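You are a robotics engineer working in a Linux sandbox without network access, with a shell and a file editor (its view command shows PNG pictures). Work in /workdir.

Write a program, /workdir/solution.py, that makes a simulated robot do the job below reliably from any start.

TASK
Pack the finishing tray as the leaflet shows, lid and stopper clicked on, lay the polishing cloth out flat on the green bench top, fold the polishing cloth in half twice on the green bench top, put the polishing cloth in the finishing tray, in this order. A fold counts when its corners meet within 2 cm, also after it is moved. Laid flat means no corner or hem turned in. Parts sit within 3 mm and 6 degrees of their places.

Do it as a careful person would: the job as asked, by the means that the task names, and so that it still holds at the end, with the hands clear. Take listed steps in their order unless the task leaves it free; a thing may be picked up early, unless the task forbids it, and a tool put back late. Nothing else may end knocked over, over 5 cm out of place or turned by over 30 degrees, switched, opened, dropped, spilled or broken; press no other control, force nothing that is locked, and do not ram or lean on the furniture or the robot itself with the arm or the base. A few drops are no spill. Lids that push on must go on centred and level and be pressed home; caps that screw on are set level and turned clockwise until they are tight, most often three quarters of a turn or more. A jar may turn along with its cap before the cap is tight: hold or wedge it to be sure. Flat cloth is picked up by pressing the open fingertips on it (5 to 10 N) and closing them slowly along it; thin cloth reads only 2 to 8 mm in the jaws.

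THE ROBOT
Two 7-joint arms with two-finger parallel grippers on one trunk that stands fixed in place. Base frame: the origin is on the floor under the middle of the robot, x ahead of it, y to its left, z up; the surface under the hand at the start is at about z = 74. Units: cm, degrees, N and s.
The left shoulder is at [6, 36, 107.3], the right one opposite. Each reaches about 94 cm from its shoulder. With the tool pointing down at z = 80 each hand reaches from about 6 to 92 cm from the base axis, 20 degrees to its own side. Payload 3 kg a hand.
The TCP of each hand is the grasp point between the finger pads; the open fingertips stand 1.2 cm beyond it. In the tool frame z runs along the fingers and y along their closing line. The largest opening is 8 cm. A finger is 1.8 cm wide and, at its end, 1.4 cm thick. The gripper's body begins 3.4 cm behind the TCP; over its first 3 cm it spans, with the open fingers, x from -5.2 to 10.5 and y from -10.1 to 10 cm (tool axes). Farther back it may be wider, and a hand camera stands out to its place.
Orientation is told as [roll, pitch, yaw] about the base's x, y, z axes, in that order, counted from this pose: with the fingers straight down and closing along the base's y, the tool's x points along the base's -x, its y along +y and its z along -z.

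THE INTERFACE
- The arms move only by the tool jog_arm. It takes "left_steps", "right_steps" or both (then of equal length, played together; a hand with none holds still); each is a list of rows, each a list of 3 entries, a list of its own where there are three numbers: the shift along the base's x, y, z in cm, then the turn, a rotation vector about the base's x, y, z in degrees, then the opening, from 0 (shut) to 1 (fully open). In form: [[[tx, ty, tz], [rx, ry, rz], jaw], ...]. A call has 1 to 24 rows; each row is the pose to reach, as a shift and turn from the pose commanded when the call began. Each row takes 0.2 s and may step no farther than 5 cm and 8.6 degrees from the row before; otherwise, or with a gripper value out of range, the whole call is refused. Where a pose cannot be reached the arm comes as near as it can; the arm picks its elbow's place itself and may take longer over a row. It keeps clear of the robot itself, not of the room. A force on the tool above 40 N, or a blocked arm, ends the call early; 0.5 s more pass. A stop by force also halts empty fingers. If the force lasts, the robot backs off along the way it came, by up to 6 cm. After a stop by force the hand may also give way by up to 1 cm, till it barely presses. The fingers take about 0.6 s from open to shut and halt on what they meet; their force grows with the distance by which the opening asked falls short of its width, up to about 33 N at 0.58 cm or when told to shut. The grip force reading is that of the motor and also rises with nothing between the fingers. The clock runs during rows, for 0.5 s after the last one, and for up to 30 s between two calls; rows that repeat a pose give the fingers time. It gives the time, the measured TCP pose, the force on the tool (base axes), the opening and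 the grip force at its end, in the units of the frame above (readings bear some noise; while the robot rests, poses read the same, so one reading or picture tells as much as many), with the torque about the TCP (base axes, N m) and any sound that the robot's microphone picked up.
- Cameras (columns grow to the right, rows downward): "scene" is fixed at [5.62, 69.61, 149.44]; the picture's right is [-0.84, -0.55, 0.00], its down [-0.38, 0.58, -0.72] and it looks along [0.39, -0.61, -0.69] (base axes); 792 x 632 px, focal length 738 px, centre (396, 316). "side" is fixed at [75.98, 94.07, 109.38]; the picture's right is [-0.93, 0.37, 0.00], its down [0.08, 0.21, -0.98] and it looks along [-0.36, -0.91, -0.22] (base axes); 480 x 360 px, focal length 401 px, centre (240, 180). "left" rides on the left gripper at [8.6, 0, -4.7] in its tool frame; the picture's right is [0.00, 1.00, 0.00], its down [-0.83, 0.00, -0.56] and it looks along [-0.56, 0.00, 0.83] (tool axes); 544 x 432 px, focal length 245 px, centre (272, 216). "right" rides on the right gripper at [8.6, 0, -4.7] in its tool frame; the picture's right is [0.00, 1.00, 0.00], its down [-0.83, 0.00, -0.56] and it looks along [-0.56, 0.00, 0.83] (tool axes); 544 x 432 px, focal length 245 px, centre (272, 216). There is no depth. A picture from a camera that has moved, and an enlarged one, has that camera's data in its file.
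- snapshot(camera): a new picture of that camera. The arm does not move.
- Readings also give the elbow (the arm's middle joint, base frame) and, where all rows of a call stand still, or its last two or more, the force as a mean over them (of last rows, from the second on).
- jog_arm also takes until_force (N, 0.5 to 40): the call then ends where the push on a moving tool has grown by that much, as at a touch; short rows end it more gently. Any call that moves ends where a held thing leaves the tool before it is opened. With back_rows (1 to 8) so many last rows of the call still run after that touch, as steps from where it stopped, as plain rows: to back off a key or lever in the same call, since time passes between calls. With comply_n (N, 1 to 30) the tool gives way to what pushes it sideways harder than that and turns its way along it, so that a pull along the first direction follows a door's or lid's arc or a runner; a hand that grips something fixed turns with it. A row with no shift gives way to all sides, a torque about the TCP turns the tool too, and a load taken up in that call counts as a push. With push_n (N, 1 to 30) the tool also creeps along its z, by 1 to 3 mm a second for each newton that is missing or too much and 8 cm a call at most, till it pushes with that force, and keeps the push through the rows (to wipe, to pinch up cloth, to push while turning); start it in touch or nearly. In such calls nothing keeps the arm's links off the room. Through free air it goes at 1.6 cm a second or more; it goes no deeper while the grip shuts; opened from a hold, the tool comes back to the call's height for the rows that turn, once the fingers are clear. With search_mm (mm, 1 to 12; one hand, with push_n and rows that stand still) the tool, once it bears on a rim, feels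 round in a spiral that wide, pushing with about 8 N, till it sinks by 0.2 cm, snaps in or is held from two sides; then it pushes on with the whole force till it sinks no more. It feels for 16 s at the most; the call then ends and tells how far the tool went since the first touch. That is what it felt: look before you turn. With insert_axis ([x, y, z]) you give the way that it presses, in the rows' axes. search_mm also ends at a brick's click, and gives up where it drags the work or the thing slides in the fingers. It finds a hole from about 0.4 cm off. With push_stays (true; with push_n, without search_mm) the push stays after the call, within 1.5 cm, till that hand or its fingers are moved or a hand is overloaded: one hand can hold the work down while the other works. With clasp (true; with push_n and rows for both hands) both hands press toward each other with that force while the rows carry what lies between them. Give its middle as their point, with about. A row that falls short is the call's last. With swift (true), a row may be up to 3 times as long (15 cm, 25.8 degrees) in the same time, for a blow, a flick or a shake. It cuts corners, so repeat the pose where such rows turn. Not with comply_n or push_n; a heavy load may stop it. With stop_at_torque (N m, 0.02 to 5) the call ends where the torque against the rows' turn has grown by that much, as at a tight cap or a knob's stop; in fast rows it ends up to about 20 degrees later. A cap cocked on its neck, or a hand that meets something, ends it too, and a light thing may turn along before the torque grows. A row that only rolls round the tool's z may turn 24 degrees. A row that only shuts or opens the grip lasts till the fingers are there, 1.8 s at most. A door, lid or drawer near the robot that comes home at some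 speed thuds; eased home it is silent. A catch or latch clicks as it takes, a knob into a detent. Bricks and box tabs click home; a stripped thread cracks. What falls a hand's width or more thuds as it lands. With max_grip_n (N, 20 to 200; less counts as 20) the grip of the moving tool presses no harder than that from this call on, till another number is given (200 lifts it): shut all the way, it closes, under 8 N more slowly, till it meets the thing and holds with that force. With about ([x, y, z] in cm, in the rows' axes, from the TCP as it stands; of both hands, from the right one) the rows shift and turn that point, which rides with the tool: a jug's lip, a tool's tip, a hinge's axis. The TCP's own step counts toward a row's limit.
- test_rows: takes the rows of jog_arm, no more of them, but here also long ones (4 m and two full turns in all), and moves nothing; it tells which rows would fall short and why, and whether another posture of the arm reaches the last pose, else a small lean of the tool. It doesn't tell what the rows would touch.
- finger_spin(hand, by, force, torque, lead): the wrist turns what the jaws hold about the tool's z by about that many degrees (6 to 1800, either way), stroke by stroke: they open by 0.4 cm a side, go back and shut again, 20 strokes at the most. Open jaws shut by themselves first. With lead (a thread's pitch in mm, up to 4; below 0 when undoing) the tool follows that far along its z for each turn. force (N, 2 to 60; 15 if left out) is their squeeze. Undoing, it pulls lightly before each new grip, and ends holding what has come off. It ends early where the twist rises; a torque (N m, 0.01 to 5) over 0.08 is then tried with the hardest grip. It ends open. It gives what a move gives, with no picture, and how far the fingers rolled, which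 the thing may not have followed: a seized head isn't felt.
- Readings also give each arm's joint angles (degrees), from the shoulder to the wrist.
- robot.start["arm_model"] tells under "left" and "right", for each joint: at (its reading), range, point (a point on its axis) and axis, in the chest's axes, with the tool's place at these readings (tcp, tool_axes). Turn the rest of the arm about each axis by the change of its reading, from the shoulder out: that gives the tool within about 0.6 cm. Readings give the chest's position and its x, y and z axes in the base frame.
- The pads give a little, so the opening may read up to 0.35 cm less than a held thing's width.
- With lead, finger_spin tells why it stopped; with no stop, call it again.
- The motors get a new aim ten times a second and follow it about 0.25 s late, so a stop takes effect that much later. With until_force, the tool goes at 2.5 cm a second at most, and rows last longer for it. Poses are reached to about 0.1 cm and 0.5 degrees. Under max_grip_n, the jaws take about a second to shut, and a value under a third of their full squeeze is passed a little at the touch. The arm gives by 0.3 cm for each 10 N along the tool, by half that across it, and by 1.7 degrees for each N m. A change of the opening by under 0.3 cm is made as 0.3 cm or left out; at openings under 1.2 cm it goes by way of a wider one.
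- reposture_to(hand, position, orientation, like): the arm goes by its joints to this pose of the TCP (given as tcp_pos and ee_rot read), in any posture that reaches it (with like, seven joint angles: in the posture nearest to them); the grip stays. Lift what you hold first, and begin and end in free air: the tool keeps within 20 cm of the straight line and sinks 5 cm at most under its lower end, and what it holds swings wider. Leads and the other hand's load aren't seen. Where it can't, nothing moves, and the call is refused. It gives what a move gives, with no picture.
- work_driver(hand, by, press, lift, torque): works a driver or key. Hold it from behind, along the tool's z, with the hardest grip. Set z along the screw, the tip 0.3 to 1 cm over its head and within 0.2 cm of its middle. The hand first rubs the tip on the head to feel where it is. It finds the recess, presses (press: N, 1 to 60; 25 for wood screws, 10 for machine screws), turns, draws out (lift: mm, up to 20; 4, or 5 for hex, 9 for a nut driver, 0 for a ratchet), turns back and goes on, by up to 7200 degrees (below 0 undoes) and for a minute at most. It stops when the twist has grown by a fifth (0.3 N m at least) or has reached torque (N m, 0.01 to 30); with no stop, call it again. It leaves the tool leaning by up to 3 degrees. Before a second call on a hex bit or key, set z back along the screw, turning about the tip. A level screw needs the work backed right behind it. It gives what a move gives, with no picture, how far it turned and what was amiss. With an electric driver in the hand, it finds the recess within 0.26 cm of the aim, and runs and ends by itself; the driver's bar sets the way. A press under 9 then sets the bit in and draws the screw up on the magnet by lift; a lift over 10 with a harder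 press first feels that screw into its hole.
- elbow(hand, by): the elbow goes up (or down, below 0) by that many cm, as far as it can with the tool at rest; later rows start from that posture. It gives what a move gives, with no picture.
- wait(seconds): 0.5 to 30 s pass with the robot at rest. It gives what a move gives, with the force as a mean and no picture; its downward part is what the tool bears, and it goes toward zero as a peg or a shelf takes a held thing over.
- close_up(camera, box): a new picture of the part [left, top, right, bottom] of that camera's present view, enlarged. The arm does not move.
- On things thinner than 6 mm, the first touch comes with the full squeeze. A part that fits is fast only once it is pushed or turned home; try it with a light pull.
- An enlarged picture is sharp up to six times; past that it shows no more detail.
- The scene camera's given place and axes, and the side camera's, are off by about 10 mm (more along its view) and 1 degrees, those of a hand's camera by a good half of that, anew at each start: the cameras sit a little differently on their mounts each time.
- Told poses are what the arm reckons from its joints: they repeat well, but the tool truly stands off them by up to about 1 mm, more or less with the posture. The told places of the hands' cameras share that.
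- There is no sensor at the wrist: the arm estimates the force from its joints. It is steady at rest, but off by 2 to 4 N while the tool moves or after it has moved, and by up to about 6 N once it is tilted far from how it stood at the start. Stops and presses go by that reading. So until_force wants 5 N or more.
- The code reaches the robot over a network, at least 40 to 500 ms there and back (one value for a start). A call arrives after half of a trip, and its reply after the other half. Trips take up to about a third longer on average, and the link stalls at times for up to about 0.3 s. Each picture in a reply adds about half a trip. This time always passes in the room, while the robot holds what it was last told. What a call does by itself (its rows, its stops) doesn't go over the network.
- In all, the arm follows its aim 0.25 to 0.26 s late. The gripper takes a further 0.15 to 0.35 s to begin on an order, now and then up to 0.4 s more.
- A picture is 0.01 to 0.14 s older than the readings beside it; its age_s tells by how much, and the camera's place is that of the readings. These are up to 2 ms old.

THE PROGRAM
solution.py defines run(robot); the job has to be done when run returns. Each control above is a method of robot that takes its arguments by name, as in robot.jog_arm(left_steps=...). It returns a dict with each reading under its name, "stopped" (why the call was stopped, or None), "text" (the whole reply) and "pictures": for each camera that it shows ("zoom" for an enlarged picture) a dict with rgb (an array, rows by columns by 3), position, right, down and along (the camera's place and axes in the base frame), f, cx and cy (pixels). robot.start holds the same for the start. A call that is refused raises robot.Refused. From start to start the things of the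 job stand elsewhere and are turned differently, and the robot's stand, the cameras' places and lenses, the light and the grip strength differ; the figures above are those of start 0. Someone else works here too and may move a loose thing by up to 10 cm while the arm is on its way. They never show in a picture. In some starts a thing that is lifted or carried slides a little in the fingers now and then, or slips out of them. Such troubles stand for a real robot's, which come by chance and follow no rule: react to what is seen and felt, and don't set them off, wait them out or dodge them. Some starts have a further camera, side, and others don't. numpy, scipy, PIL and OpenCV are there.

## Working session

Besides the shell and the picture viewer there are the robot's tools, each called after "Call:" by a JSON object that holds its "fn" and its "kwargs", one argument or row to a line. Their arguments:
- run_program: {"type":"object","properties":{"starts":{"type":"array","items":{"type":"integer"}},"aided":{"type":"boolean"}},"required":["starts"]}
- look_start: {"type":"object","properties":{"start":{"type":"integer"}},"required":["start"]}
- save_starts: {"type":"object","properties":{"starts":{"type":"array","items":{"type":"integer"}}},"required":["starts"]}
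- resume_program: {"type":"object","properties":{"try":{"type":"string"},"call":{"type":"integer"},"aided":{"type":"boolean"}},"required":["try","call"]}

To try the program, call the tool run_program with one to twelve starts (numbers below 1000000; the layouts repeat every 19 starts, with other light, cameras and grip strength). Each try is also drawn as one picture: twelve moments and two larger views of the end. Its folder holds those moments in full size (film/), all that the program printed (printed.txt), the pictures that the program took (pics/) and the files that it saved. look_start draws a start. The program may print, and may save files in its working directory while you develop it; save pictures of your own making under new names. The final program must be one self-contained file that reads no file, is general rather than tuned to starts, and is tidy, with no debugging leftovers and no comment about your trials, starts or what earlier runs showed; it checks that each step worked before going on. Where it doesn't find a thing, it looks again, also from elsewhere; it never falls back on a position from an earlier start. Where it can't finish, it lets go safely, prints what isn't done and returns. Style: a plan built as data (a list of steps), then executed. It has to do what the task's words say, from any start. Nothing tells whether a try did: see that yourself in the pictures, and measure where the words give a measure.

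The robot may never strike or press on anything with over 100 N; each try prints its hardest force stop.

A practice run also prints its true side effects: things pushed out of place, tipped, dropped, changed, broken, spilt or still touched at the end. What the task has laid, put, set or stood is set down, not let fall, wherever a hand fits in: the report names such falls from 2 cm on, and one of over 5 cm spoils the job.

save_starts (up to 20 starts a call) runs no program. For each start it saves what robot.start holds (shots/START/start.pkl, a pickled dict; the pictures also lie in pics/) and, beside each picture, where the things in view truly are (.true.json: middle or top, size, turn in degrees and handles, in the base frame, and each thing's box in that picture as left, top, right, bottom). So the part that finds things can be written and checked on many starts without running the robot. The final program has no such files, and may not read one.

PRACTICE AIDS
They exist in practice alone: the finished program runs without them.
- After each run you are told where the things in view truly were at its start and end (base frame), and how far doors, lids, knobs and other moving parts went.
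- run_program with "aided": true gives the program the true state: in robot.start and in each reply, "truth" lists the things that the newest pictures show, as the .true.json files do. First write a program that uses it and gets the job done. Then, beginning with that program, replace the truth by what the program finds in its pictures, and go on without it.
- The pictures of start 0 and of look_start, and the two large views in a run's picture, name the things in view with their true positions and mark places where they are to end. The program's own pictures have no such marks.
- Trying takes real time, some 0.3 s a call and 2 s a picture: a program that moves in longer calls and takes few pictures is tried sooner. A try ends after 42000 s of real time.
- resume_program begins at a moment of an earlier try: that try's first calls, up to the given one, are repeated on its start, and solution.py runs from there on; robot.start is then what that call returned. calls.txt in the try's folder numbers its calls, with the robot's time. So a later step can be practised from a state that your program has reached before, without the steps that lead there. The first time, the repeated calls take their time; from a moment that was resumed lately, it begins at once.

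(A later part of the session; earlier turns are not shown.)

```bash
cd /workdir && cat src/a_head.py src/b_rig.py && cat exp/common.py
```

```text
"""Pack the finishing tray, then spread, fold and stow the polishing cloth.

Everything is found in the pictures of the two hand cameras. Lengths are in cm and angles in degrees, in the base frame.
"""

from dataclasses import dataclass
from functools import partial
from itertools import combinations, product
from typing import Callable

import numpy as np
import cv2
from scipy import ndimage, optimize
from scipy.spatial.transform import Rotation

HANDS = ("left", "right")
SIDE = {"left": 1.0, "right": -1.0}
OTHER = {"left": "right", "right": "left"}
SHOULDER = {"left": np.array([6.0, 36.0, 107.3]), "right": np.array([6.0, -36.0, 107.3])}
BENCH_Z = 74.0
BENCH_TINT = np.array([0.82, 1.0, 0.87])
TIP = 1.2
FULL_OPEN = 8.0
TOOL_DOWN = np.diag([-1.0, 1.0, -1.0])
CAMERA_IN_TOOL = np.array([8.6, 0.0, -4.7])
CAMERA_AXES = np.array([[0.0, -0.827, -0.562], [1.0, 0.0, 0.0], [0.0, -0.562, 0.827]])
AHEAD, LEFTWARD, UP = np.eye(3)


class Trouble(Exception):
    """A step could not be carried out."""


def unit(v):
    v = np.asarray(v, float)
    return v / max(np.linalg.norm(v), 1e-9)


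def at(xy, z):
    return np.array([xy[0], xy[1], z], float)


def heading(deg):
    return np.array([np.cos(np.radians(deg)), np.sin(np.radians(deg))])


def bearing(v):
    return np.degrees(np.arctan2(v[1], v[0]))


def across(v):
    """The level vector turned a quarter turn to the left."""
    return np.stack([-v[..., 1], v[..., 0]], -1)


def wrap(deg, period=360.0):
    return (deg + period / 2) % period - period / 2


def turn(axis, deg):
    return Rotation.from_rotvec(unit(axis) * np.radians(deg)).as_matrix()


def angle_between(first, second):
    return np.degrees(Rotation.from_matrix(second @ first.T).magnitude())


def tool(yaw=0.0, pitch=0.0, roll=0.0):
    """Tool axes; a positive pitch swings the fingers toward the camera's side."""
    return Rotation.from_euler("xyz", [roll, pitch, yaw], degrees=True).as_matrix() @ TOOL_DOWN


def tip_height(axes):
    """How far the TCP stands above the fingers' lowest edge."""
    return TIP * abs(axes[2, 2]) + 0.9 * abs(axes[2, 0])


# ---------------------------------------------------------------- cameras

class View:
    """A picture together with the place and axes of the camera that took it."""

    def __init__(self, picture, correction=None, gain=None):
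        self.rgb = np.clip(picture["rgb"] * (1.0 if gain is None else gain), 0, 255).astype(np.uint8)
        self.f = float(picture["f"])
        self.centre = np.array([picture["cx"], picture["cy"]], float) - 0.5
        self.told_pos = np.array(picture["position"], float)
        told = np.column_stack([picture["right"], picture["down"], picture["along"]])
        self.told_axes = Rotation.from_matrix(told).as_matrix()
        self.correct(np.zeros(6) if correction is None else correction)

    def correct(self, correction):
        self.pos = self.told_pos + self.told_axes @ correction[:3]
        self.axes = self.told_axes @ Rotation.from_rotvec(np.radians(correction[3:6])).as_matrix()

    def project(self, points):
        local = (np.asarray(points, float) - self.pos) @ self.axes
        return self.centre + self.f * local[..., :2] / np.maximum(local[..., 2:], 1e-3)

    def rays(self, pixels):
        flat = (np.asarray(pixels, float) - self.centre) / self.f
        return np.concatenate([flat, np.ones(flat.shape[:-1] + (1,))], -1) @ self.axes.T

    def on_plane(self, pixels, z):
        rays = self.rays(pixels)
        return self.pos + rays * ((z - self.pos[2]) / np.minimum(rays[..., 2:], -1e-3))

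    def sample(self, image, points, border=0):
        px = np.clip(self.project(points), -1e4, 1e4).astype(np.float32)
        flat = px.reshape(-1, px.shape[-2], 2)
        out = cv2.remap(image, flat[..., 0], flat[..., 1], cv2.INTER_LINEAR,
                        borderMode=cv2.BORDER_CONSTANT, borderValue=border)
        return out.reshape(px.shape[:-1] + image.shape[2:])


class Grid:
    """A level raster over the bench: rows run along the base's x, columns along its y."""

    def __init__(self, low, high, cell):
        self.low, self.cell = np.array(low, float), cell
        self.shape = tuple(np.ceil((np.array(high) - self.low) / cell).astype(int) + 1)

    def points(self, z):
        return self.world(np.moveaxis(np.indices(self.shape), 0, -1), z)

    def world(self, cells, z=None):
        xy = self.low + self.cell * np.asarray(cells, float)
        return xy if z is None else np.concatenate([xy, np.full(xy.shape[:-1] + (1,), z)], -1)

    def cells(self, xy):
        return (np.asarray(xy, float)[..., :2] - self.low) / self.cell


# ---------------------------------------------------------------- arms

NEAREST, FARTHEST = 22.3, 69.0
LONGEST_ROW = 4.9


def stretch(hand, position, axes):
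    """How far the wrist would stand from the shoulder."""
    arm = position - 20.7 * axes[:, 2] - SHOULDER[hand]
    along = arm @ axes[:, 2]
    return np.hypot(np.linalg.norm(arm - along * axes[:, 2]) - 8.8, along)


def yaw_of(hand, axes):
    """The tool's yaw, counted the way round that this hand's last joint can take."""
    return wrap(bearing(axes[:, 1]) - 90 + 50 * SIDE[hand]) - 50 * SIDE[hand]


def twist(hand, position, axes):
    """The last joint's turn from the arm's plane; positive toward its nearer stop."""
    return SIDE[hand] * (yaw_of(hand, axes) - bearing(position - SHOULDER[hand]))


def between(hand, first, last, share):
    """Tool axes on the way from first to last, turning the way round that the last joint can take."""
    yaws = yaw_of(hand, first), yaw_of(hand, last)
    leans = turn(UP, -yaws[0]) @ first, turn(UP, -yaws[1]) @ last
    change = Rotation.from_matrix(leans[1] @ leans[0].T).as_rotvec()
    return turn(UP, yaws[0] + share * (yaws[1] - yaws[0])) @ Rotation.from_rotvec(share * change).as_matrix() @ leans[0]


def reachable(hand, position, axes):
    """Whether the hand can take this pose and rise straight up from it."""
    nearest = min(stretch(hand, position + UP * rise, axes) for rise in (0, 6, 12, 18))
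    return (nearest > NEAREST + 0.5 and stretch(hand, position, axes) < FARTHEST
            and -185 < twist(hand, position, axes) < 108)


def keep_off(hand, position, axes):
    """The position, moved away from the shoulder if the elbow could not fold that far."""
    while stretch(hand, position, axes) < NEAREST:
        position = position + 0.2 * unit(at(position - 20.7 * axes[:, 2] - SHOULDER[hand], 0))
    return position


class Rig:
    """The two arms and their cameras, driven by poses in the base frame."""

    def __init__(self, robot):
        self.robot = robot
        self.state = dict(robot.start)
        self.jaw = {h: min(1.0, self.width(h) / FULL_OPEN) for h in HANDS}
        pictures = robot.start["pictures"] or {h: robot.snapshot(camera=h)["pictures"][h] for h in HANDS}
        self.lens = {h: (pictures[h]["f"], np.array([pictures[h]["cx"], pictures[h]["cy"]])) for h in HANDS}
        self.correction = {}
        self.gain = {}
        self.heard = ""

    def call(self, name, **arguments):
        reply = getattr(self.robot, name)(**arguments)
        if "left_tcp_pos" in reply:
            self.state = reply
        self.heard += str(reply.get("heard") or "")
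        return reply

    def pos(self, hand):
        return np.array(self.state[hand + "_tcp_pos"], float)

    def axes(self, hand):
        roll, pitch, yaw = self.state[hand + "_ee_rot"]
        return tool(yaw, pitch, roll)

    def width(self, hand):
        return self.state[hand + "_grip_width"]

    def force(self, hand):
        return np.array(self.state[hand + "_wrist_force"], float)

    def rows(self, paths, step, swing):
        """Rows for {hand: [(position, axes, opening), ...]}; None keeps a part of the pose."""
        now = {h: (self.pos(h), self.axes(h), self.jaw[h]) for h in paths}
        origin = dict(now)
        rows = {h: [] for h in paths}
        for leg in zip(*paths.values()):
            goal = {h: tuple(old if new is None else new for old, new in zip(now[h], pose))
                    for h, pose in zip(paths, leg)}
            spin = {h: Rotation.from_matrix(goal[h][1] @ now[h][1].T).as_rotvec() for h in paths}
            count = max(max(np.linalg.norm(goal[h][0] - now[h][0]) / step,
                            np.degrees(np.linalg.norm(spin[h])) / swing) for h in paths)
            count = max(1, int(np.ceil(count - 1e-6)))
            for h in paths:
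                for share in np.arange(1, count + 1) / count:
                    axes = Rotation.from_rotvec(share * spin[h]).as_matrix() @ now[h][1]
                    before = (rows[h] or [origin[h]])[-1][0]
                    shift = keep_off(h, now[h][0] + share * (goal[h][0] - now[h][0]), axes) - before
                    rows[h].append((before + unit(shift) * min(np.linalg.norm(shift), LONGEST_ROW), axes,
                                    now[h][2] + share * (goal[h][2] - now[h][2])))
            now = goal
        return origin, rows

    def follow(self, paths, step=4.0, swing=8.0, **options):
        """Move the hands together through their waypoints; ends early where a call is stopped."""
        origin, rows = self.rows(paths, step, swing)
        total = len(next(iter(rows.values())))
        size = int(np.ceil(total / np.ceil(total / 24)))
        for first in range(0, total, size):
            steps = {}
            for h in paths:
                chunk = rows[h][first:first + size]
                steps[h + "_steps"] = [
                    [(p - origin[h][0]).tolist(),
                     Rotation.from_matrix(axes @ origin[h][1].T).as_rotvec(degrees=True).tolist(),
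                     float(np.clip(jaw, 0, 1))] for p, axes, jaw in chunk]
                origin[h] = chunk[-1]
                self.jaw[h] = chunk[-1][2]
            reply = self.call("jog_arm", **steps, **options)
            if reply["stopped"]:
                break
        return reply

    def move(self, hand, position=None, axes=None, jaw=None, **options):
        return self.follow({hand: [(position, axes, jaw)]}, **options)

    def raise_elbows(self):
        """Bring back an elbow that has swung in toward the other arm."""
        for h in HANDS:
            wrist = self.pos(h) - 20.7 * self.axes(h)[:, 2] - SHOULDER[h]
            if SIDE[h] * (self.state[h + "_elbow"] - SHOULDER[h])[:2] @ across(unit(wrist[:2])) < -6:
                self.call("elbow", hand=h, by=20)

    def look(self, camera):
        picture = self.call("snapshot", camera=camera)["pictures"][camera]
        return View(picture, self.correction.get(camera), self.gain.get(camera))

    def close_look(self, hand, point, radius):
        """An enlarged picture, from the hand's camera, of what lies round this point."""
        local = ((point - self.pos(hand)) @ self.axes(hand) - CAMERA_IN_TOOL) @ CAMERA_AXES
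        focal, centre = self.lens[hand]
        half = min(focal * radius / local[2] / centre[1], 1.0) * centre
        middle = np.clip(centre + focal * local[:2] / local[2], half, 2 * centre - half)
        box = [int(round(edge)) for edge in (*(middle - half), *(middle + half))]
        picture = self.call("close_up", camera=hand, box=box)["pictures"]["zoom"]
        return View(picture, self.correction.get(hand), self.gain.get(hand))


import pickle, time, os, traceback
np.set_printoptions(precision=2, suppress=True, linewidth=200)
def truth(rig, name):
    for t in getattr(rig, "last_truth", [])[::-1]:
        if t["name"] == name and "centre" in t: return {k: v for k, v in t.items() if k not in ("name", "box", "size", "corners")}
_call = Rig.call
def _logged(self, name, **a):
    t0 = time.time()
    r = _call(self, name, **a)
    self.n = getattr(self, "n", 0) + 1
    if "truth" in r:
        old = getattr(self, "last_truth", list(self.robot.start.get("truth", [])))
        self.last_truth = list({(t["name"], "top" in t): t for t in old + r["truth"]}.values())
    if name not in ("snapshot", "close_up", "test_rows"):
        hs = [h for h in HANDS if h + "_steps" in a or a.get("hand") == h] or HANDS
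        extra = {k[:25]: v for k, v in r.items() if not k.startswith(("left", "right", "chest", "stop")) and k not in ("text", "truth", "pictures", "time_s")}
        log("#%d %s t=%.0f (%.0fs)" % (self.n, name.replace("jog_arm", ""), r.get("time_s", 0), time.time() - t0),
              *["%s %s %s w%.2f F%s e%.0f" % (h[0], r[h + "_tcp_pos"], [round(v) for v in r[h + "_ee_rot"]], r[h + "_grip_width"], r[h + "_wrist_force"], lean(self, h)) for h in hs],
              (r["stopped"] or "").replace("the force on the tool changed by as much as", "TOUCH")[:75], extra or "")
    return r
Rig.call = _logged
def lean(rig, h):
    wrist = rig.pos(h) - 20.7 * rig.axes(h)[:, 2] - SHOULDER[h]
    return SIDE[h] * (np.array(rig.state[h + "_elbow"]) - SHOULDER[h])[:2] @ across(unit(wrist[:2]))
def dump(name, obj):
    pickle.dump(obj, open(name + ".pkl", "wb"))
def raw(view):
    return dict(rgb=view.rgb, f=view.f, cx=view.centre[0] + .5, cy=view.centre[1] + .5, position=view.told_pos,
                right=view.told_axes[:, 0], down=view.told_axes[:, 1], along=view.told_axes[:, 2])
_logf = open("log.txt", "a")
def log(*a):
    print(*a, file=_logf, flush=True)
def save_site(site):
    rig = site.rig
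    dump("site", dict(corr=rig.correction, gain=rig.gain, bench=site.bench, leaflet=site.leaflet, tray=(site.tray.foot, site.tray.yaw), n=rig.n, lens=rig.lens, side="side" in rig.robot.start["pictures"]))
def resume(robot, folder, packed=PARTS):
    S = pickle.load(open("/workdir/runs/%s/site.pkl" % folder, "rb"))
    r = robot.wait(seconds=0.5)
    L = {h: (v["f"], v["centre"]) if isinstance(v, dict) else v for h, v in S["lens"].items()}
    r["pictures"] = {h: dict(f=L[h][0], cx=L[h][1][0], cy=L[h][1][1]) for h in HANDS}
    if S.get("side", True): r["pictures"]["side"] = None
    robot.start = r
    rig = Rig(robot); rig.last_truth = r.get("truth", []); rig.n = 1
    for h in HANDS:
        if rig.width(h) < 1.5: rig.jaw[h] = 0.0
    rig.correction, rig.gain = S["corr"], S["gain"]
    site = Workplace(rig); site.bench, site.leaflet, site.tray = S["bench"], S["leaflet"], Place(*S["tray"])
    pk = Packer(site); pk.packed = list(packed)
    for p in packed: site.places[p] = pk.home(p)
    dump("site", S)
    return rig, site, pk
def shot(rig, im):
    rig.shots = getattr(rig, "shots", 0) + 1
    cv2.imwrite("shot_%02d.png" % rig.shots, im[:, :, ::-1])
def picture(view, o, t, tag):
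    g = Grid(o.centre - 26, o.centre + 26, 0.1); im = view.sample(view.rgb, g.points(74.1)).copy()
    P = lambda p: tuple(int(v) for v in g.cells(p)[::-1])
    for p, r in zip(o.edge, o.raised): cv2.circle(im, P(p), 1, (0, 255, 255) if r < LOW else (255, 0, 255), -1)
    for an in o.anchors(): cv2.circle(im, P(an.point - 0.8 * an.inward), int(3 + 4 * an.corner), (0, 255, 0) if an.hem > .5 else (255, 255, 255), -1)
    if t:
        for k, p in enumerate(t["own_corners"]):
            cv2.circle(im, P(np.array(p)), 7, (255, 0, 0), 2 if p[2] < 74.4 else -1)
        tag += " %.2f" % t["lies_open"]
    cv2.putText(im, tag + " A%.2f" % o.openness, (5, 26), 0, 0.9, (255, 255, 255), 2)
    return im
def draw(rig, view, o, tag):
    shot(rig, picture(view, o, truth(rig, "polishing cloth"), tag)); rig.marked = rig.shots
def cloth_line(rig, tag):
    t = truth(rig, "polishing cloth")
    if t is None: return log("CLOTH #%d" % rig.n, tag)
    C = np.array(t["own_corners"]); D = sorted(np.linalg.norm(a - b) for i, a in enumerate(C) for b in C[:i])
    log("CLOTH #%d" % rig.n, tag, " ".join("%.1f,%.1f,%.1f" % (c[0], c[1], c[2] - 74) for c in C), "| pairs %.1f %.1f" % tuple(D[:2]) if D[-1] > 15 else "| spread %.1f" % D[-1], "top %.1f open %.2f" % (t["top_z"] - 74, t["lies_open"]))
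_tag = [""]
def tag(t): _tag[0] = t; log("move", t)
def note(rig, views, o):
    tag = _tag[0]; _tag[0] = ""
    rig.looks = getattr(rig, "looks", 0) + 1
    q = o.quad(); cloth_line(rig, "look%d %s A%.2f slack %.1f ext %s" % (rig.looks, tag, o.openness, o.slack(), extent(o.edge).round(1)))
    dump("look_%02d" % rig.looks, dict(views=[(raw(v), rig.correction[h]) for v, h in zip(views, HANDS * 2)], truth=truth(rig, "polishing cloth"), tag=tag))
    draw(rig, views[0], o, "%d %s" % (rig.looks, tag)); rig.last_o = o
def mark(rig, poses):
    poses = {h: (p.position, p.axes) for h, p in poses.items()}
    log("poses", [(h, np.round(p, 1), round(yaw_of(h, a)), np.round(a[:, 2], 2)) for h, (p, a) in poses.items()])
    if not hasattr(rig, "last_o"): return
    f = "shot_%02d.png" % rig.marked; im = cv2.imread(f); g = Grid(rig.last_o.centre - 26, rig.last_o.centre + 26, 0.1)
    for p, a in poses.values():
        ends = [tuple(int(v) for v in g.cells(p + s * 2.3 * a[:, 1])[::-1]) for s in (1, -1)]
        cv2.line(im, *ends, (255, 0, 0), 4)
    cv2.imwrite(f, im)
def variant():
    f = "/workdir/variant.txt"; k = int(open(f).read()); open(f, "w").write(str(k + 1)); return k
def keep(rig, view, point, tag=""):
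    g = Grid(point[:2] - 20.8, point[:2] + 20.8, 0.08); im = view.sample(view.rgb, g.points(point[2]))[:521, :521].copy(); t = truth(rig, "polishing cloth")
    for k, p in enumerate(t["own_corners"] if t else []):
        q = g.cells(np.array(p)); cv2.circle(im, (int(q[1]), int(q[0])), 6, (255, 0, 0), 2)
    cloth_line(rig, tag); rig.trays = getattr(rig, "trays", 0) + 1
    dump("tray_%02d" % rig.trays, dict(view=(raw(view), rig.correction["right"]), truth=t))
    cv2.putText(im, tag, (5, 28), 0, 0.9, (255, 255, 255), 2)
    shot(rig, im)
def rel(rig, tag, cam=None, picture=False):
    if not getattr(rig, "last_truth", None): return
    if tag in ("hang", "swept"):
        im = cv2.resize(rig.look("right").rgb[:, 56:488], (521, 521)); cv2.putText(im, tag, (5, 28), 0, 0.9, (255, 255, 255), 2); shot(rig, im)
    else: rig.look(cam or ("side" if "side" in rig.robot.start["pictures"] else "scene"))
    cloth_line(rig, tag)
def in_hand(pk, tag):
    rig = pk.rig; h = pk.grasp.hand
    if not getattr(rig, "last_truth", None): return
    t = truth(rig, pk.part.name)
    mid = pk.offset + pk.attitude[:, 2] * pk.part.height / 2
    log("inhand", tag, pk.part.name, ((np.array(t["centre"]) - rig.pos(h)) @ rig.axes(h) - mid).round(2), "tilt", t["tilt"], "w", rig.width(h))
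def pack_all(site, pk, parts=PARTS):
    for part in parts:
        for _ in range(4):
            try:
                pk.pack(part); break
            except Trouble as e:
                print(e); log("TROUBLE", e)
                try: pk.put_aside()
                except Trouble as e2: log("TROUBLE2", e2)
        else: return False
    return True
def zoom(rig, point, tag, cam="scene", half=18):
    v = rig.look(cam); c = v.project(point); r = half * v.f / np.linalg.norm(v.pos - point)
    box = [int(x) for x in (c[0] - r, c[1] - r * .8, c[0] + r, c[1] + r * .8)]
    im = rig.call("close_up", camera=cam, box=box)["pictures"]["zoom"]["rgb"]
    im = cv2.resize(im, (521, 521), interpolation=cv2.INTER_AREA); cv2.putText(im, tag, (5, 28), 0, 0.9, (255, 255, 255), 2); shot(rig, im)
```

```bash
cd /workdir && cat src/f_pack.py
```

```text
# ---------------------------------------------------------------- packing the tray

HOVER = 9.0
STAND_OFF = 4.0
ERECTING_PITCH = 40.0
CARRY_GAP = 1.4


@dataclass
class Grasp:
    """A way to take a part and the tilt to set it down in; it is ready if the part can go straight into the tray."""
    cost: float
    hand: str
    position: np.ndarray
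    axes: np.ndarray
    width: float
    tilt: float
    ready: bool


def hover_pose(top, axes):
    """A pose from which the camera sees this point well, clear of the fingers and what they hold."""
    return at(top[:2] - STAND_OFF * unit(axes[:2, 0]), max(top[2] + HOVER, 85.5)), axes


def top_of(part, place):
    return at(place.point(z=part.height / 2), body_points(part, place)[:, 2].max())


def grips(hand, part, place):
    """(yaw, pitch, position, width, tilt to set down in) for each way in which the fingers fit the part as it is."""
    around = bearing(place.foot - SHOULDER[hand]) + np.arange(-170, 171, 10)
    if place.tilt == 0:
        width, height = part.grip
        return [(yaw, pitch, place.foot + UP * (height + np.sin(np.radians(abs(pitch)))), width, 0)
                for pitch in (0, 15, -15, 30, -30) for yaw in (around if part.round else (place.yaw, place.yaw + 180))]
    width, head = part.head[0], place.point(z=part.head[1])
    if place.tilt == 180:
        return [(yaw, pitch, head + UP * 1.0, width, -100 if pitch < -20 else 180) for yaw in around for pitch in (-25, 0, 20)]
    if part is TIN:
        return [(place.yaw + 180, -10, head + UP * 0.5, width, 35)] + [
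            (place.yaw + side, pitch, head + UP * 1.0, part.height, 90) for side in (90, -90) for pitch in (15, -15)]
    erecting = (place.yaw, ERECTING_PITCH, head - 0.55 * tool(place.yaw, ERECTING_PITCH)[:, 2], width, 0)
    body = (head, width) if part is STOPPER else (place.point(z=3.4), part.grip[0])
    return [erecting] + [(place.yaw + flip, pitch, body[0] + UP * 0.3, body[1], place.tilt)
                         for flip in (0, 180) for pitch in (0, 15)]


def grasps(hand, part, place, obstacles):
    """The hand's possible grasps of the part, best first."""
    top, found = top_of(part, place), []
    obstacles = obstacles[np.linalg.norm(obstacles[:, :2] - top[:2], axis=1) < 30]
    for yaw, pitch, position, width, tilt in grips(hand, part, place):
        axes = tool(yaw, pitch)
        hover = hover_pose(top, axes)
        ready = hand == "right" and (pitch == place.tilt == 0 or part is STOPPER and pitch == ERECTING_PITCH)
        if not (reachable(hand, position, axes) and reachable(hand, *hover)):
            continue
        gap = min(clearance(obstacles, position, axes, width + 2.0), clearance(obstacles, *hover, FULL_OPEN))
        if gap > 0.2:
            lean = -1.5 if pitch == ERECTING_PITCH else abs(pitch) / 10
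            swivel = abs(wrap(yaw - 0.7 * bearing(place.foot - SHOULDER[hand]))) / 60
            cost = swivel + lean + 3 * max(0, 2.0 - gap) + 3 * (not ready) + 6 * (tilt == 180)
            found.append(Grasp(cost, hand, position, axes, width, tilt, ready))
    return sorted(found, key=lambda grasp: grasp.cost)


class Packer:
    """Moves the kit's parts from the bench into the tray."""

    def __init__(self, site):
        self.site, self.rig = site, site.rig
        self.packed, self.tried, self.clicked = [], set(), set()
        self.part = self.grasp = self.offset = self.attitude = self.imprint = None

    def find(self, part, misses):
        """Look over the whole bench again, and from elsewhere if need be; a spot missed twice is ruled out."""
        site = self.site
        ruled_out = [(part, a) for k, a in enumerate(misses) if any(np.linalg.norm(a - b) < 2.0 for b in misses[:k])]
        for apart, z in ((27.0, 112.0), (17.0, 104.0), (38.0, 106.0)):
            site.map_things(site.overview(apart, z), [p for p in PARTS if p not in self.packed], ruled_out)
            if part in site.places:
                return
        raise Trouble(f"the {part.name} is not in sight")

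    def options(self, part):
        """The possible grasps, best first; if there are none, those that brush the top of the heaped cloth."""
        site = self.site
        for give in (0.0, 2.5):
            obstacles = site.obstacles(part, give)
            found = [grasp for h in HANDS for grasp in grasps(h, part, site.places[part], obstacles)]
            if found:
                break
        return sorted(found, key=lambda grasp: grasp.cost)

    def make_room(self, part):
        """Move the loose part that stands nearest to this one to a free spot."""
        places = self.site.places
        gaps = {other: np.linalg.norm(places[other].foot - places[part].foot) for other in places
                if other is not part and other not in self.packed and self.options(other)}
        if min(gaps.values(), default=np.inf) > 18:
            raise Trouble(f"no hand fits round the {part.name}")
        self.pick_up(min(gaps, key=gaps.get))
        self.relay()

    def measure(self, hand, part, guess):
        """The part's exact place from the hand's present pose, or None if it is not near the guess."""
        middle = guess.point(z=part.height / 2)
        view = self.rig.close_look(hand, middle, max(part.radius, part.height / 2) + 4.5)
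        return recognise(view, part, self.site.ground(middle))

    def pick_up(self, part):
        """Find the part and take it with the hand that suits it best."""
        rig, site, misses = self.rig, self.site, []
        for _ in range(9):
            if part not in site.places:
                self.find(part, misses)
            options = self.options(part)
            if not options:
                self.make_room(part)
                continue
            aim = options[0]
            site.park(OTHER[aim.hand])
            site.travel(aim.hand, *hover_pose(top_of(part, site.places[part]), aim.axes), jaw=1.0)
            guess = site.places.pop(part)
            place = self.measure(aim.hand, part, guess)
            log("measured", part.name, place, truth(rig, part.name))
            if place is None:
                misses.append(guess.foot[:2])
                continue
            site.places[part] = place
            options = self.options(part)
            near = [g for g in options if g.hand == aim.hand and g.cost < options[0].cost + 1.5
                    and angle_between(g.axes, rig.axes(g.hand)) < 25]
            if near and self.take(part, site.places.pop(part), near[0]):
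                return
        raise Trouble(f"the {part.name} could not be picked up")

    def fetch(self, part):
        """Get the part into the right hand, by way of a better spot on the bench where that is needed."""
        for _ in range(5):
            self.pick_up(part)
            if self.grasp.ready:
                return
            self.relay()
        raise Trouble(f"the {part.name} could not be stood up")

    def take(self, part, place, grasp):
        """Close the fingers on the part; False if it has been moved meanwhile or was missed."""
        rig, hand = self.rig, grasp.hand
        opening = min(1.0, (grasp.width + 2.0) / FULL_OPEN)
        above = at(grasp.position, top_of(part, place)[2] + tip_height(grasp.axes) + 1.5)
        rig.follow({hand: [(at(above, rig.pos(hand)[2]), grasp.axes, opening), (above, None, None)]}, step=3.0)
        view = rig.close_look(hand, place.point(z=part.height / 2), max(part.radius, part.height / 2) + 3.0)
        again = refine(view, part.outlines, place, 0.7)
        if (again.score > 0.13 and np.linalg.norm(again.foot - place.foot) < 0.45
                and not rig.move(hand, grasp.position, grasp.axes, step=0.5, until_force=9.0)["stopped"]):
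            rig.follow({hand: [(None, None, (grasp.width + 0.3) / FULL_OPEN), (None, None, 0.0)]})
            axes = rig.axes(hand)
            yaw = yaw_of(hand, axes)
            quarters = round(wrap(place.yaw - yaw) / 90) if place.tilt % 180 else 0
            self.part, self.grasp = part, grasp
            self.offset = (place.foot - rig.pos(hand)) @ axes * [1, 0, 1]
            self.attitude = axes.T @ Place(place.foot, yaw + 90 * quarters, place.tilt).axes
            if self.holding():
                view = rig.look(hand)
                inside = silhouette(view, part.hull, place)
                self.imprint = inside, edge_grain(view)[inside]
                in_hand(self, "taken")
                return True
            rig.move(hand, jaw=opening)
        self.part = None
        rig.move(hand, above + UP * HOVER)
        return False

    def holding(self):
        return abs(self.rig.width(self.grasp.hand) - self.grasp.width + 0.1) < 0.45

    def has_slid(self):
        """Whether the load's edges no longer lie where the hand's camera saw them when it was gripped."""
        inside, before = self.imprint
        now = edge_grain(self.rig.look(self.grasp.hand))[inside]
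        match = np.vdot(before, now).real / (np.linalg.norm(before) * np.linalg.norm(now))
        log("match", self.part.name, round(match, 2))
        in_hand(self, "held")
        return match < 0.4

    def tool_pose(self, place):
        """The tool pose that puts the held part in this place."""
        axes = place.axes @ self.attitude.T
        return place.foot - axes @ self.offset, axes

    def route(self, position, axes, aside):
        """Poses that carry the load there on a bent line, each as low as the things beneath it allow."""
        rig, hand = self.rig, self.grasp.hand
        start, clutter, obstacles = rig.pos(hand), self.site.clutter(), self.site.obstacles()
        way, load = position[:2] - start[:2], self.offset + self.part.hull @ self.attitude.T
        poses, heights = [], []
        for share in np.linspace(0, 1, int(np.linalg.norm(way) / 2.5) + 6):
            xy = start[:2] + share * way + aside * np.sin(np.pi * share) * across(unit(way))
            now = between(hand, rig.axes(hand), axes, share)
            hang = max(-(load @ now[2]).min(), tip_height(now), -hand_points(np.zeros(3), now)[:, 2].min())
            beneath = np.linalg.norm(clutter[:, :2] - xy, axis=1) < np.linalg.norm(load @ now[:2].T, axis=1).max() + 1.5
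            z = clutter[beneath, 2].max(initial=BENCH_Z) + CARRY_GAP + hang
            near = obstacles[np.linalg.norm(obstacles[:, :2] - xy, axis=1) < 30]
            while z < 112 and clearance(near, at(xy, z), now, self.grasp.width) < 1.2:
                z += 0.8
            poses.append((xy, now))
            heights.append(z)
        heights = np.array(heights)
        heights[-1] = max(heights[-1], position[2])
        steps = np.abs(np.subtract.outer(*[np.arange(len(heights))] * 2))
        heights = (heights - 3.5 * np.maximum(steps - 1, 0)).max(1)
        return [(at(xy, z), now, None) for (xy, now), z in zip(poses, heights)]

    def carry(self, position, axes):
        """Carry the held part there by the way that keeps it lowest over the bench."""
        rig, hand = self.rig, self.grasp.hand

        def cost(aside, path):
            points = np.array([pose[0] for pose in path])
            overhang = np.maximum(self.site.bench[0][0] + 7 - points[:, 0], 0)
            awkward = [not reachable(hand, *pose[:2]) for pose in path]
            return points[:, 2].mean() + abs(aside) / 12 + 2 * overhang.mean() + 10 * np.mean(awkward)

        routes = [(aside, self.route(position, axes, aside)) for aside in (0, 6, -6, 12, -12)]
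        path = min(routes, key=lambda route: cost(*route))[1]
        rig.follow({hand: path + [(position, axes, None)]}, step=3.0)
        if self.holding() and np.linalg.norm(rig.pos(hand) - position) > 1.5:
            self.site.recover(hand, position, axes)
        if not self.holding():
            raise Trouble(f"the {self.part.name} left the fingers")

    def touch_down(self, hand, position, axes):
        """Lower the hand gently to the first touch, at most a little past this pose; how far above it that was."""
        self.rig.move(hand, position - UP * 1.3, axes, step=0.3, until_force=6.0)
        return self.rig.pos(hand)[2] - position[2]

    def let_go(self):
        rig, hand = self.rig, self.grasp.hand
        rig.move(hand, jaw=(self.grasp.width + 1.4) / FULL_OPEN)
        rig.move(hand, rig.pos(hand) + UP * HOVER, step=2.0)
        self.part = None

    def relay(self):
        """Set the held part down on a free spot, in an attitude nearer to the one that the right hand needs."""
        site, part, hand, tilt = self.site, self.part, self.grasp.hand, self.grasp.tilt
        points = site.obstacles()
        wish = np.array([np.clip(site.leaflet[:, 0].min() - 17, 40.0, 48.0), max(site.tray.foot[1] + 30, -4.0)])
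        spots = np.array([wish + (dx, dy) for dx in np.arange(-10, 11, 2.0) for dy in np.arange(-10, 25, 2.0)])
        spots = spots[site.open_bench(spots, 6.0)]
        room = np.array([np.linalg.norm(points[:, :2] - xy, axis=1).min() for xy in spots])
        for xy in spots[np.argsort(np.linalg.norm(spots - wish, axis=1) + 6 * np.maximum(0, 12.5 - room))][:40]:
            for yaw in (-20, 20, -60, -100, 60, -160, 160, 100):
                place = resting(part, at(xy, BENCH_Z), yaw, tilt)
                position, axes = self.tool_pose(place)
                rise = max(0.0, BENCH_Z + 0.2 - hand_points(position, axes)[:, 2].min())
                after = resting(part, at(xy, BENCH_Z), yaw + 180 * (tilt < 0), 90 if tilt < 0 else 0 if tilt < 45 else tilt)
                if (rise < 1.5 and reachable(hand, position, axes)
                        and clearance(points, position, axes, self.grasp.width + 1.4) > 1.0
                        and any(g.ready or after.tilt for g in grasps("right", part, after, points)[:1])):
                    self.carry(position + UP * (rise + CARRY_GAP), axes)
                    self.touch_down(hand, position + UP * (rise + 1.3 * (rise > 0)), axes)
                    self.let_go()
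                    site.places[part] = after
                    return
        raise Trouble(f"there is no room to set the {part.name} down")

    def home(self, part):
        """Where the leaflet shows the part."""
        if part in CAP_SEATS:
            base, rise = CAP_SEATS[part]
            return Place(self.site.places[base].foot + UP * rise, self.site.tray.yaw)
        tray = self.site.tray
        return Place(tray.point(POCKETS[part], POCKET_FLOOR), tray.yaw + (0.0 if part.round else 90.0))

    def inspect(self, part):
        """Look down on the part's place, measuring the tray and what is packed in it; the enlarged picture."""
        rig, site = self.rig, self.site
        top = self.home(CAP_SEATS.get(part, [part])[0]).foot
        top[2] = self.home(part).foot[2] + part.height
        site.travel("right", *hover_pose(top, tool(site.tray.yaw)), jaw=1.0, height=max(top[2] + HOVER, rig.pos("right")[2], 91.0))
        site.tray = refine(rig.look("right"), TRAY_OUTLINES[1:], site.tray, 0.8, 1.0)
        log("tray", site.tray)
        for packed in self.packed:
            site.places[packed] = self.home(packed)
        return rig.close_look("right", self.home(part).point(z=part.height / 2), part.radius + 4.0)

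    def sighted(self, part, view):
        """Whether the picture shows the part in its place; its exact place is then noted."""
        home = self.home(part)
        seen = refine(view, part.outlines, home, 0.6)
        share = painted_share(view, part, seen)
        log("sighted", part.name, np.round(seen.foot - home.foot, 2), round(seen.score, 2), round(share, 2), truth(self.rig, part.name))
        if seen.score < 0.24 or share < 0.6 or np.linalg.norm(seen.foot - home.foot) > 0.45:
            return False
        if part is BLOCK and not self.feel_top(part, home, back_off=True):
            return False
        self.site.places[part] = seen
        return True

    def feel_top(self, part, home, back_off=False):
        """Whether the shut fingertips meet the part's top at the height that it has in its place."""
        rig, axes = self.rig, tool(home.yaw)
        position = home.point(z=part.height + TIP)
        rig.follow({"right": [(position + UP * 7, axes, 0.0)] + [(position + UP * 1.8, axes, 0.0)] * 2}, step=2.0)
        early = self.touch_down("right", position, axes)
        log("felt", part.name, round(early, 2))
        if back_off:
            rig.move("right", position + UP * 7)
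        return abs(early) < 0.9

    def insert(self, part, home):
        """Lower the held part into its pocket, or on to its base, and let go of it."""
        rig = self.rig
        base, rise = CAP_SEATS.get(part, (None, POCKET_FLOOR))
        depth = (base.height if base else TRAY_HEIGHT) - rise
        position, axes = self.tool_pose(home)
        self.carry(position + UP * (depth + CARRY_GAP), axes)
        if self.has_slid():
            self.offset = self.offset - 1.2 * UP @ axes
            if base:
                raise Trouble(f"the {part.name} slid in the fingers")
        for _ in range(3):
            rig.move("right", position + UP * (depth + 0.5), axes, step=1.0, until_force=8.0)
            if np.linalg.norm((rig.pos("right") - position)[:2]) < 0.06:
                break
        if self.touch_down("right", position, axes) > depth / 2:
            self.push(12.0, search_mm=5, insert_axis=[0, 0, -1])
        log(part.name, "short", round(rig.pos("right")[2] - position[2], 2), rig.heard)
        if not -1.0 < rig.pos("right")[2] - position[2] < depth / 2:
            rig.move("right", rig.pos("right") + UP * 2.5)
            raise Trouble(f"the {part.name} does not go into its place")
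        self.let_go()

    def push(self, force, **search):
        still = [[[0, 0, 0], [0, 0, 0], self.rig.jaw["right"]]] * 8
        self.rig.call("jog_arm", right_steps=still, push_n=force, **search)

    def press_home(self, part, home):
        """Press on the middle of the cap with the shut fingertips until it clicks."""
        rig = self.rig
        if self.feel_top(part, home):
            for force in (18.0, 30.0):
                if "snap" not in rig.heard:
                    self.push(force)
        log(part.name, "pressed", rig.heard)
        rig.move("right", rig.pos("right") + UP * 4)

    def pack(self, part):
        """Put the part where the leaflet shows it, and click it on if it is a cap."""
        rig, site = self.rig, self.site
        site.view_tray()
        view = self.inspect(part)
        if part in CAP_SEATS:
            base = CAP_SEATS[part][0]
            site.places[base] = refine(view, base.outlines, site.places[base], 0.4)
        home, rig.heard = self.home(part), ""
        if part not in self.tried or not self.sighted(part, view):
            self.tried.add(part)
            self.fetch(part)
            rig.heard = ""
            self.insert(part, home)
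        if part in CAP_SEATS and "snap" not in rig.heard:
            self.press_home(part, home)
        if "snap" in rig.heard:
            self.clicked.add(part)
        if not self.sighted(part, self.inspect(part)):
            raise Trouble(f"the {part.name} does not sit in its place")
        if part in CAP_SEATS and part not in self.clicked:
            raise Trouble(f"the {part.name} has not clicked on")
        self.packed.append(part)

    def put_aside(self):
        """After a failed step, set down what the hand may still hold: on a free spot, or else where it is."""
        try:
            if self.part is not None and self.holding():
                self.relay()
        finally:
            if self.part is not None and self.holding():
                hand = self.grasp.hand
                self.touch_down(hand, at(self.rig.pos(hand), BENCH_Z + 3), self.rig.axes(hand))
                self.let_go()
            self.part = None
```

```bash
cd /workdir && cat src/e_bench.py; cat brief.sh show.sh ed.py
```

```text
# ---------------------------------------------------------------- the workplace

LEAFLET_RISE = np.array([13.4, 0.0, 26.5])
HEAP_HEIGHT = 7.5


def clearance(points, position, axes, opening):
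    """The gap between the hand, with its fingers this far apart, and the points."""
    local = (points - position) @ axes
    local[:, 1] = np.abs(local[:, 1])
    half = opening / 2
    boxes = (((-1.0, half, -1.0), (1.0, half + 1.5, TIP)), ((-1.1, half, -3.4), (1.1, half + 2.7, -1.0)),
             ((-3.6, 0, -11.0), (3.6, 10.3, -3.4)), ((-5.4, 0, -10.0), (10.8, 3.0, -3.4)),
             ((-6.5, 0, -28.0), (6.5, 6.5, -9.0)))
    return min(np.linalg.norm(np.maximum(0, np.maximum(low - local, local - high)), axis=1).min()
               for low, high in map(np.array, boxes))


def hand_points(position, axes):
    """Points on the hand and wrist, for the other hand to keep clear of."""
    body = [[x, y, z] for x in (-3.6, 3.6) for y in np.linspace(-10.3, 10.3, 7) for z in (-3.4, -7, -11)]
    camera = [[x, y, z] for x in (-5.4, 7, 10.8) for y in (-3, 3) for z in (-3.4, -10)]
    wrist = [ring(6.5, z)[::6] for z in (-12, -20, -28)]
    return position + np.vstack([body, camera, *wrist]) @ axes.T


def arm_line(hand, position, axes):
    """Points along the middle of the wrist and the forearm, with the elbow up."""
    wrist = position - 20.7 * axes[:, 2]
    back = SHOULDER[hand] - wrist
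    joint = wrist + 8.8 * unit(back - (back @ axes[:, 2]) * axes[:, 2])
    elbow = (joint + SHOULDER[hand]) / 2 + UP * np.sqrt(max(36 ** 2 - stretch(hand, position, axes) ** 2 / 4, 0))
    bends = (position - 10 * axes[:, 2], wrist - 5 * axes[:, 2], joint, elbow)
    return np.vstack([np.linspace(a, b, 10) for a, b in zip(bends, bends[1:])])


def arms_apart(left, right):
    """Whether the two hands can take these poses at once."""
    gaps = np.linalg.norm(arm_line("left", *left)[:, None] - arm_line("right", *right), axis=-1)
    return gaps.min() > 14.5 and clearance(hand_points(*left), *right, FULL_OPEN / 2) > 1.8


def body_points(part, place):
    """Points on the part's surface, to keep clear of."""
    if part.round:
        layers = [ring(1.2 if part is BOTTLE and z > 6.5 else part.radius, z)[::2]
                  for z in np.arange(part.height, 0, -0.7)]
    else:
        layers = [[[x, y, z] for x in np.linspace(-2, 2, 5) for y in np.linspace(-2.8, 2.8, 7)]
                  for z in np.arange(part.height, 0, -0.9)]
    return place.foot + np.concatenate(layers) @ place.axes.T


def eye_pose(point, yaw, pitch):
    """The tool pose that puts the hand's camera at this point."""
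    axes = tool(yaw, pitch)
    return np.asarray(point, float) - axes @ CAMERA_IN_TOOL, axes


class Workplace:
    """What is known of the bench and the things on it, and moves that keep clear of them."""

    def __init__(self, rig):
        self.rig = rig
        self.grid = Grid((10, -80), (105, 68), 0.25)
        self.bench = self.leaflet = self.tray = None
        self.places = {}
        self.heap = np.zeros((0, 3))

    def backdrop(self):
        """Points on the leaflet and on the wall behind the bench."""
        foot = np.linspace(at(self.leaflet[0], BENCH_Z), at(self.leaflet[1], BENCH_Z), 30)
        leaflet = foot + np.linspace(0, 1, 22)[:, None, None] * LEAFLET_RISE
        wall = [[self.bench[1][0], y, z] for y in np.arange(-60, 70, 4.0) for z in np.arange(75, 135, 4.0)]
        return np.vstack([leaflet.reshape(-1, 3), wall])

    def clutter(self, but=None, give=0.0):
        """Points on the tray's rim, the heaped cloth (pressed down by as much as it may give) and the parts."""
        rim = np.array([[x, y, TRAY_HEIGHT] for x in np.linspace(-15, 15, 31) for y in np.linspace(-11.5, 11.5, 24)
                        if x > 6.9 or x < -14 or abs(y) > 10.6])
        parts = [body_points(part, place) for part, place in self.places.items() if part is not but]
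        return np.vstack([self.tray.foot + rim @ self.tray.axes.T, self.heap - UP * give, *parts])

    def obstacles(self, but=None, give=0.0):
        return np.vstack([self.backdrop(), self.clutter(but, give)])

    def tray_local(self, xy):
        return (np.asarray(xy, float)[..., :2] - self.tray.foot[:2]) @ self.tray.axes[:2, :2]

    def in_bay(self, xy, margin=0.0):
        return np.all(np.abs(self.tray_local(xy) - CLOTH_BAY) < BAY_SIDE / 2 - margin, -1)

    def on_tray(self, xy, margin=0.0):
        return np.all(np.abs(self.tray_local(xy)) < np.array(TRAY_SIZE) / 2 + margin, -1)

    def ground(self, xy):
        """The points of the bench, the tray's bay or its pocketed shelf on which things would rest here."""
        xy = np.asarray(xy, float)[..., :2]
        shelf = self.tray_local(xy)[..., 0] > CLOTH_BAY[0] + BAY_SIDE / 2
        z = BENCH_Z + self.on_tray(xy) * np.where(shelf, TRAY_HEIGHT, BAY_FLOOR)
        return np.concatenate([xy, z[..., None]], -1)

    def open_bench(self, xy, margin=0.0):
        """Whether these points are on the green top, off the tray and not under the leaflet."""
        xy = np.asarray(xy, float)[..., :2]
        inside = np.all((xy > self.bench[0] + margin) & (xy < self.bench[1] - margin), -1)
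        face = np.interp(xy[..., 1], self.leaflet[:, 1], self.leaflet[:, 0])
        behind = ((xy[..., 0] > face - margin) & (xy[..., 1] > self.leaflet[0, 1] - margin)
                  & (xy[..., 1] < self.leaflet[1, 1] + margin))
        return inside & ~self.on_tray(xy, margin) & ~behind

    def travel(self, hand, position, axes, jaw=None, height=None):
        """Go up, across and down, at a height that clears the leaflet."""
        rig = self.rig
        start, first = rig.pos(hand), rig.axes(hand)
        height = max(start[2], position[2]) if height is None else height
        backdrop = self.backdrop()
        poses = [(start + share * (position - start), between(hand, first, axes, share))
                 for share in np.linspace(0.1, 0.9, 9)]
        while height < 112 and min(clearance(backdrop, at(p, height), a, FULL_OPEN) for p, a in poses) < 1.0:
            height += 2.0
        path = [(at(start, height), None, None)] if abs(height - start[2]) > 0.3 else []
        path += [(at(poses[4][0], height), poses[4][1], jaw), (at(position, height), axes, jaw)]
        if abs(height - position[2]) > 0.01:
            path.append((position, axes, jaw))
        rig.follow({hand: path})
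        if np.linalg.norm(rig.pos(hand) - position) > 1.5:
            self.recover(hand, position, axes)

    def recover(self, hand, position, axes):
        """Reach a pose in free air by way of the joints after the straight way fell short."""
        rig = self.rig
        rig.move(hand, at(rig.pos(hand), max(rig.pos(hand)[2], 100.0)))
        above = at(position, max(position[2], 100.0))
        orientation = Rotation.from_matrix(axes @ TOOL_DOWN).as_euler("xyz", degrees=True)
        try:
            rig.call("reposture_to", hand=hand, position=above.tolist(), orientation=orientation.tolist())
        except rig.robot.Refused as refusal:
            raise Trouble(f"the {hand} hand cannot reach {np.round(position)}") from refusal
        rig.move(hand, position, axes)
        if np.linalg.norm(rig.pos(hand) - position) > 1.5:
            raise Trouble(f"the {hand} hand cannot reach {np.round(position)}")

    def park(self, hand):
        """Put the hand up and out of the other one's way."""
        rest = np.array([38.0, 58.0 * SIDE[hand], 116.0])
        if np.linalg.norm(self.rig.pos(hand) - rest) > 2:
            self.travel(hand, rest, tool(), height=max(self.rig.pos(hand)[2], 102.0))

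    def lift_hands(self, z=102.0):
        rig = self.rig
        if min(rig.pos(h)[2] for h in HANDS) < z - 1:
            rig.follow({h: [(at(rig.pos(h), max(rig.pos(h)[2], z)), None, None)] for h in HANDS})

    def views_from(self, poses):
        """Bring both open hands to these poses, high over the bench, and take their pictures."""
        rig = self.rig
        self.lift_hands()
        crowded = 20 - (rig.pos("left") - rig.pos("right"))[1]
        if crowded > 1:
            rig.follow({h: [(rig.pos(h) + LEFTWARD * SIDE[h] * crowded / 2, None, None)] for h in HANDS})
        rig.follow({h: [((rig.pos(h) + position) / 2, between(h, rig.axes(h), axes, 0.5), 1.0), (position, axes, 1.0)]
                    for h, (position, axes) in poses.items()})
        for h, (position, axes) in poses.items():
            if np.linalg.norm(rig.pos(h) - position) > 6 or angle_between(rig.axes(h), axes) > 15:
                self.recover(h, position, axes)
        return [rig.look(h) for h in HANDS]

    def overview(self, apart=27.0, z=112.0):
        """Pictures of the whole bench from both hands."""
        return [view for x, pitch in ((52.0, -5.0), (46.0, 28.0)) for view in
                self.views_from({h: (np.array([x, apart * SIDE[h], z]), tool(0, pitch)) for h in HANDS})]

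    def map_fixtures(self, views):
        bench = find_bench(views, self.grid)
        leaflet, tray = find_leaflet(views, self.grid, bench), find_tray(views, self.grid)
        if leaflet is None or tray is None:
            raise Trouble("the tray or the leaflet is not in sight")
        self.bench, self.leaflet, self.tray = bench, leaflet, tray

    def view_tray(self):
        """Measure the tray from straight above with the right hand; the picture."""
        for _ in range(2):
            self.park("left")
            was = self.tray.foot
            self.travel("right", *eye_pose(was + UP * 36, 0, 21), jaw=1.0)
            view = self.rig.look("right")
            found = (refine(view, TRAY_OUTLINES, self.tray, 1.5, 2.0), find_tray([view], self.grid))
            self.tray = max(filter(None, found), key=lambda place: place.score)
            log("view_tray", self.tray.foot, "%.1f %.2f" % (self.tray.yaw, self.tray.score))
            if self.tray.score > 0.25 and np.linalg.norm(self.tray.foot - was) < 4:
                return view
            self.map_fixtures(self.overview())
        raise Trouble("the tray cannot be measured")

    def map_things(self, views, parts, ruled_out=()):
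        """Note where these parts and the cloth lie, on the open bench or on the tray."""
        ground = self.ground(self.grid.points(BENCH_Z))
        allowed = self.open_bench(ground, 0.5)
        yellow = (vote(views, self.grid, "yellow", BENCH_Z + 2) > 0.4) & allowed
        cloth = largest(ndimage.binary_opening(yellow, np.ones((5, 5))))
        cells = self.grid.world(np.argwhere(cloth[::4, ::4]) * 4, BENCH_Z)
        depth = ndimage.distance_transform_edt(cloth)[::4, ::4][cloth[::4, ::4]] * self.grid.cell
        tops = np.minimum(3.5 + 1.5 * depth, HEAP_HEIGHT)
        self.heap = np.vstack([cells + np.outer(tops * share, UP) for share in (0.3, 0.65, 1.0)])
        allowed &= ~ndimage.binary_erosion(cloth, iterations=8)
        self.places = {part: place for part, place in self.places.items() if part not in parts}
        for part in sorted(parts, key=lambda part: part is TIN):
            cells = allowed | (self.on_tray(ground, -0.8) & (part is not BLOCK))
            taken = [(place.foot, other.radius + 1.0) for other, place in self.places.items()]
            for xy, radius in taken + [(xy, 2.5) for missed, xy in ruled_out if missed is part]:
                cells = cells & (np.linalg.norm(ground[..., :2] - xy[:2], axis=-1) > radius)
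            place = spot(part, views, self.grid, ground, cells)
            if place is not None:
                self.places[part] = place

    def calibrate(self):
        """Find each hand camera's true seat from views of the bench's speckle."""
        rig = self.rig
        x = float(np.clip(self.leaflet[:, 0].min() - 20, 40, 50))
        low = self.tray.foot[1] + 16
        centres = {"left": np.array([x, low + 44]), "right": np.array([x, low])}
        views = {h: [] for h in HANDS}
        for shift, z, yaw, pitch in (((2, 0), 104, 0, 25), ((2, -8), 87, 0, 0), ((2, 8), 87, 0, 0),
                                     ((0, 6), 89, -75, 10), ((2, 0), 88, 0, 30), ((0, -6), 89, 75, 10)):
            rig.follow({h: [(at(centres[h] + shift, z), tool(yaw, pitch), 1.0)] for h in HANDS})
            for h in HANDS:
                views[h].append(rig.look(h))
        rig.follow({h: [(at(centres[h], 100), tool(), 1.0)] for h in HANDS})
        for h in HANDS:
            correction, misfit, _ = fit_mount(views[h], centres[h])
            if misfit > 0.1 or np.abs(correction).max() > 3.0:
                raise Trouble(f"the {h} camera's views of the bench do not agree")
            rig.correction[h] = correction

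    def survey(self):
        rig = self.rig
        rig.gain = {}
        views = self.overview()
        rig.gain = {h: white_balance(views[k::2]) for k, h in enumerate(HANDS)}
        for view, hand in zip(views, HANDS * 2):
            view.rgb = np.clip(view.rgb * rig.gain[hand], 0, 255).astype(np.uint8)
        self.map_fixtures(views)
        self.calibrate()
        views = self.overview()
        self.map_fixtures(views)
        self.map_things(views, PARTS)
#!/bin/bash
# usage: brief.sh N -> short story of the newest N runs
cd /workdir; for r in $(ls runs | tail -$1); do echo "== $r"; python3 - runs/$r/log.txt <<'PY'
import sys,re
out=[]
for l in open(sys.argv[1]):
    l=l.strip()
    m=re.match(r'CLOTH #(\d+) look(\d+) (.*?) ?A([\d.]+) slack ([\d.]+)',l)
    if m:
        t=m.group(3); x=re.search(r'\| (pairs \S+ \S+|spread \S+)',l)
        out.append('%s%s %s%s'%(m.group(2)+':',re.sub(r' -?\d\d$','',t),m.group(4)[1:] if m.group(4)<'1' else m.group(4),' '+x.group(1) if x and 'fold' in t else '')); n=m.group(1)
    elif l.startswith('CLOTH') and 'tray' in l: x=re.search(r'\| (pairs \S+ \S+|spread \S+)',l); out.append('tray '+(x.group(1) if x else ''))
    elif l.startswith('size'): out.append(l[l.index('excess'):])
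    elif l.startswith(('TROUBLE','FAILED','PACKED')): out.append('\n  '+l[:110]+'\n  ')
    elif l.startswith('DONE') and 'cloth' in l: out.append('<%s #%s>'%(l.split()[1].upper(),n))
    elif 'passed its limit' in l: out.append('!!%s %sN'%(l.split()[0],re.search(r'limit at (\d*)',l).group(1)))
print(' | '.join(out))
PY
done
#!/bin/bash
# usage: show.sh N COLS WIDTH [regex] -> cloth lines and sheet of the newest N runs
cd /workdir; R=$(ls runs | tail -$1); for r in $R; do echo "== $r"; grep -E "${4:-CLOTH|^variant|^pinch|limit|FAILED|TROUBLE}" runs/$r/log.txt | cut -c1-190; done; python3 sheet.py $2 $3 $R
def sub(f,a,b,n=1):
    f=f if '/' in f else __import__('glob').glob('/workdir/src/%s*'%f)[0]
    s=open(f).read(); assert s.count(a)>=1,(f,a); assert n==0 or s.count(a)==1,('many',f,a); open(f,'w').write(s.replace(a,b))
def between(f,a,z,b):
    f=f if '/' in f else __import__('glob').glob('/workdir/src/%s*'%f)[0]
    s=open(f).read(); i=s.index(a); j=s.index(z,i+1) if z else len(s); open(f,'w').write(s[:i]+b+s[j:])
```

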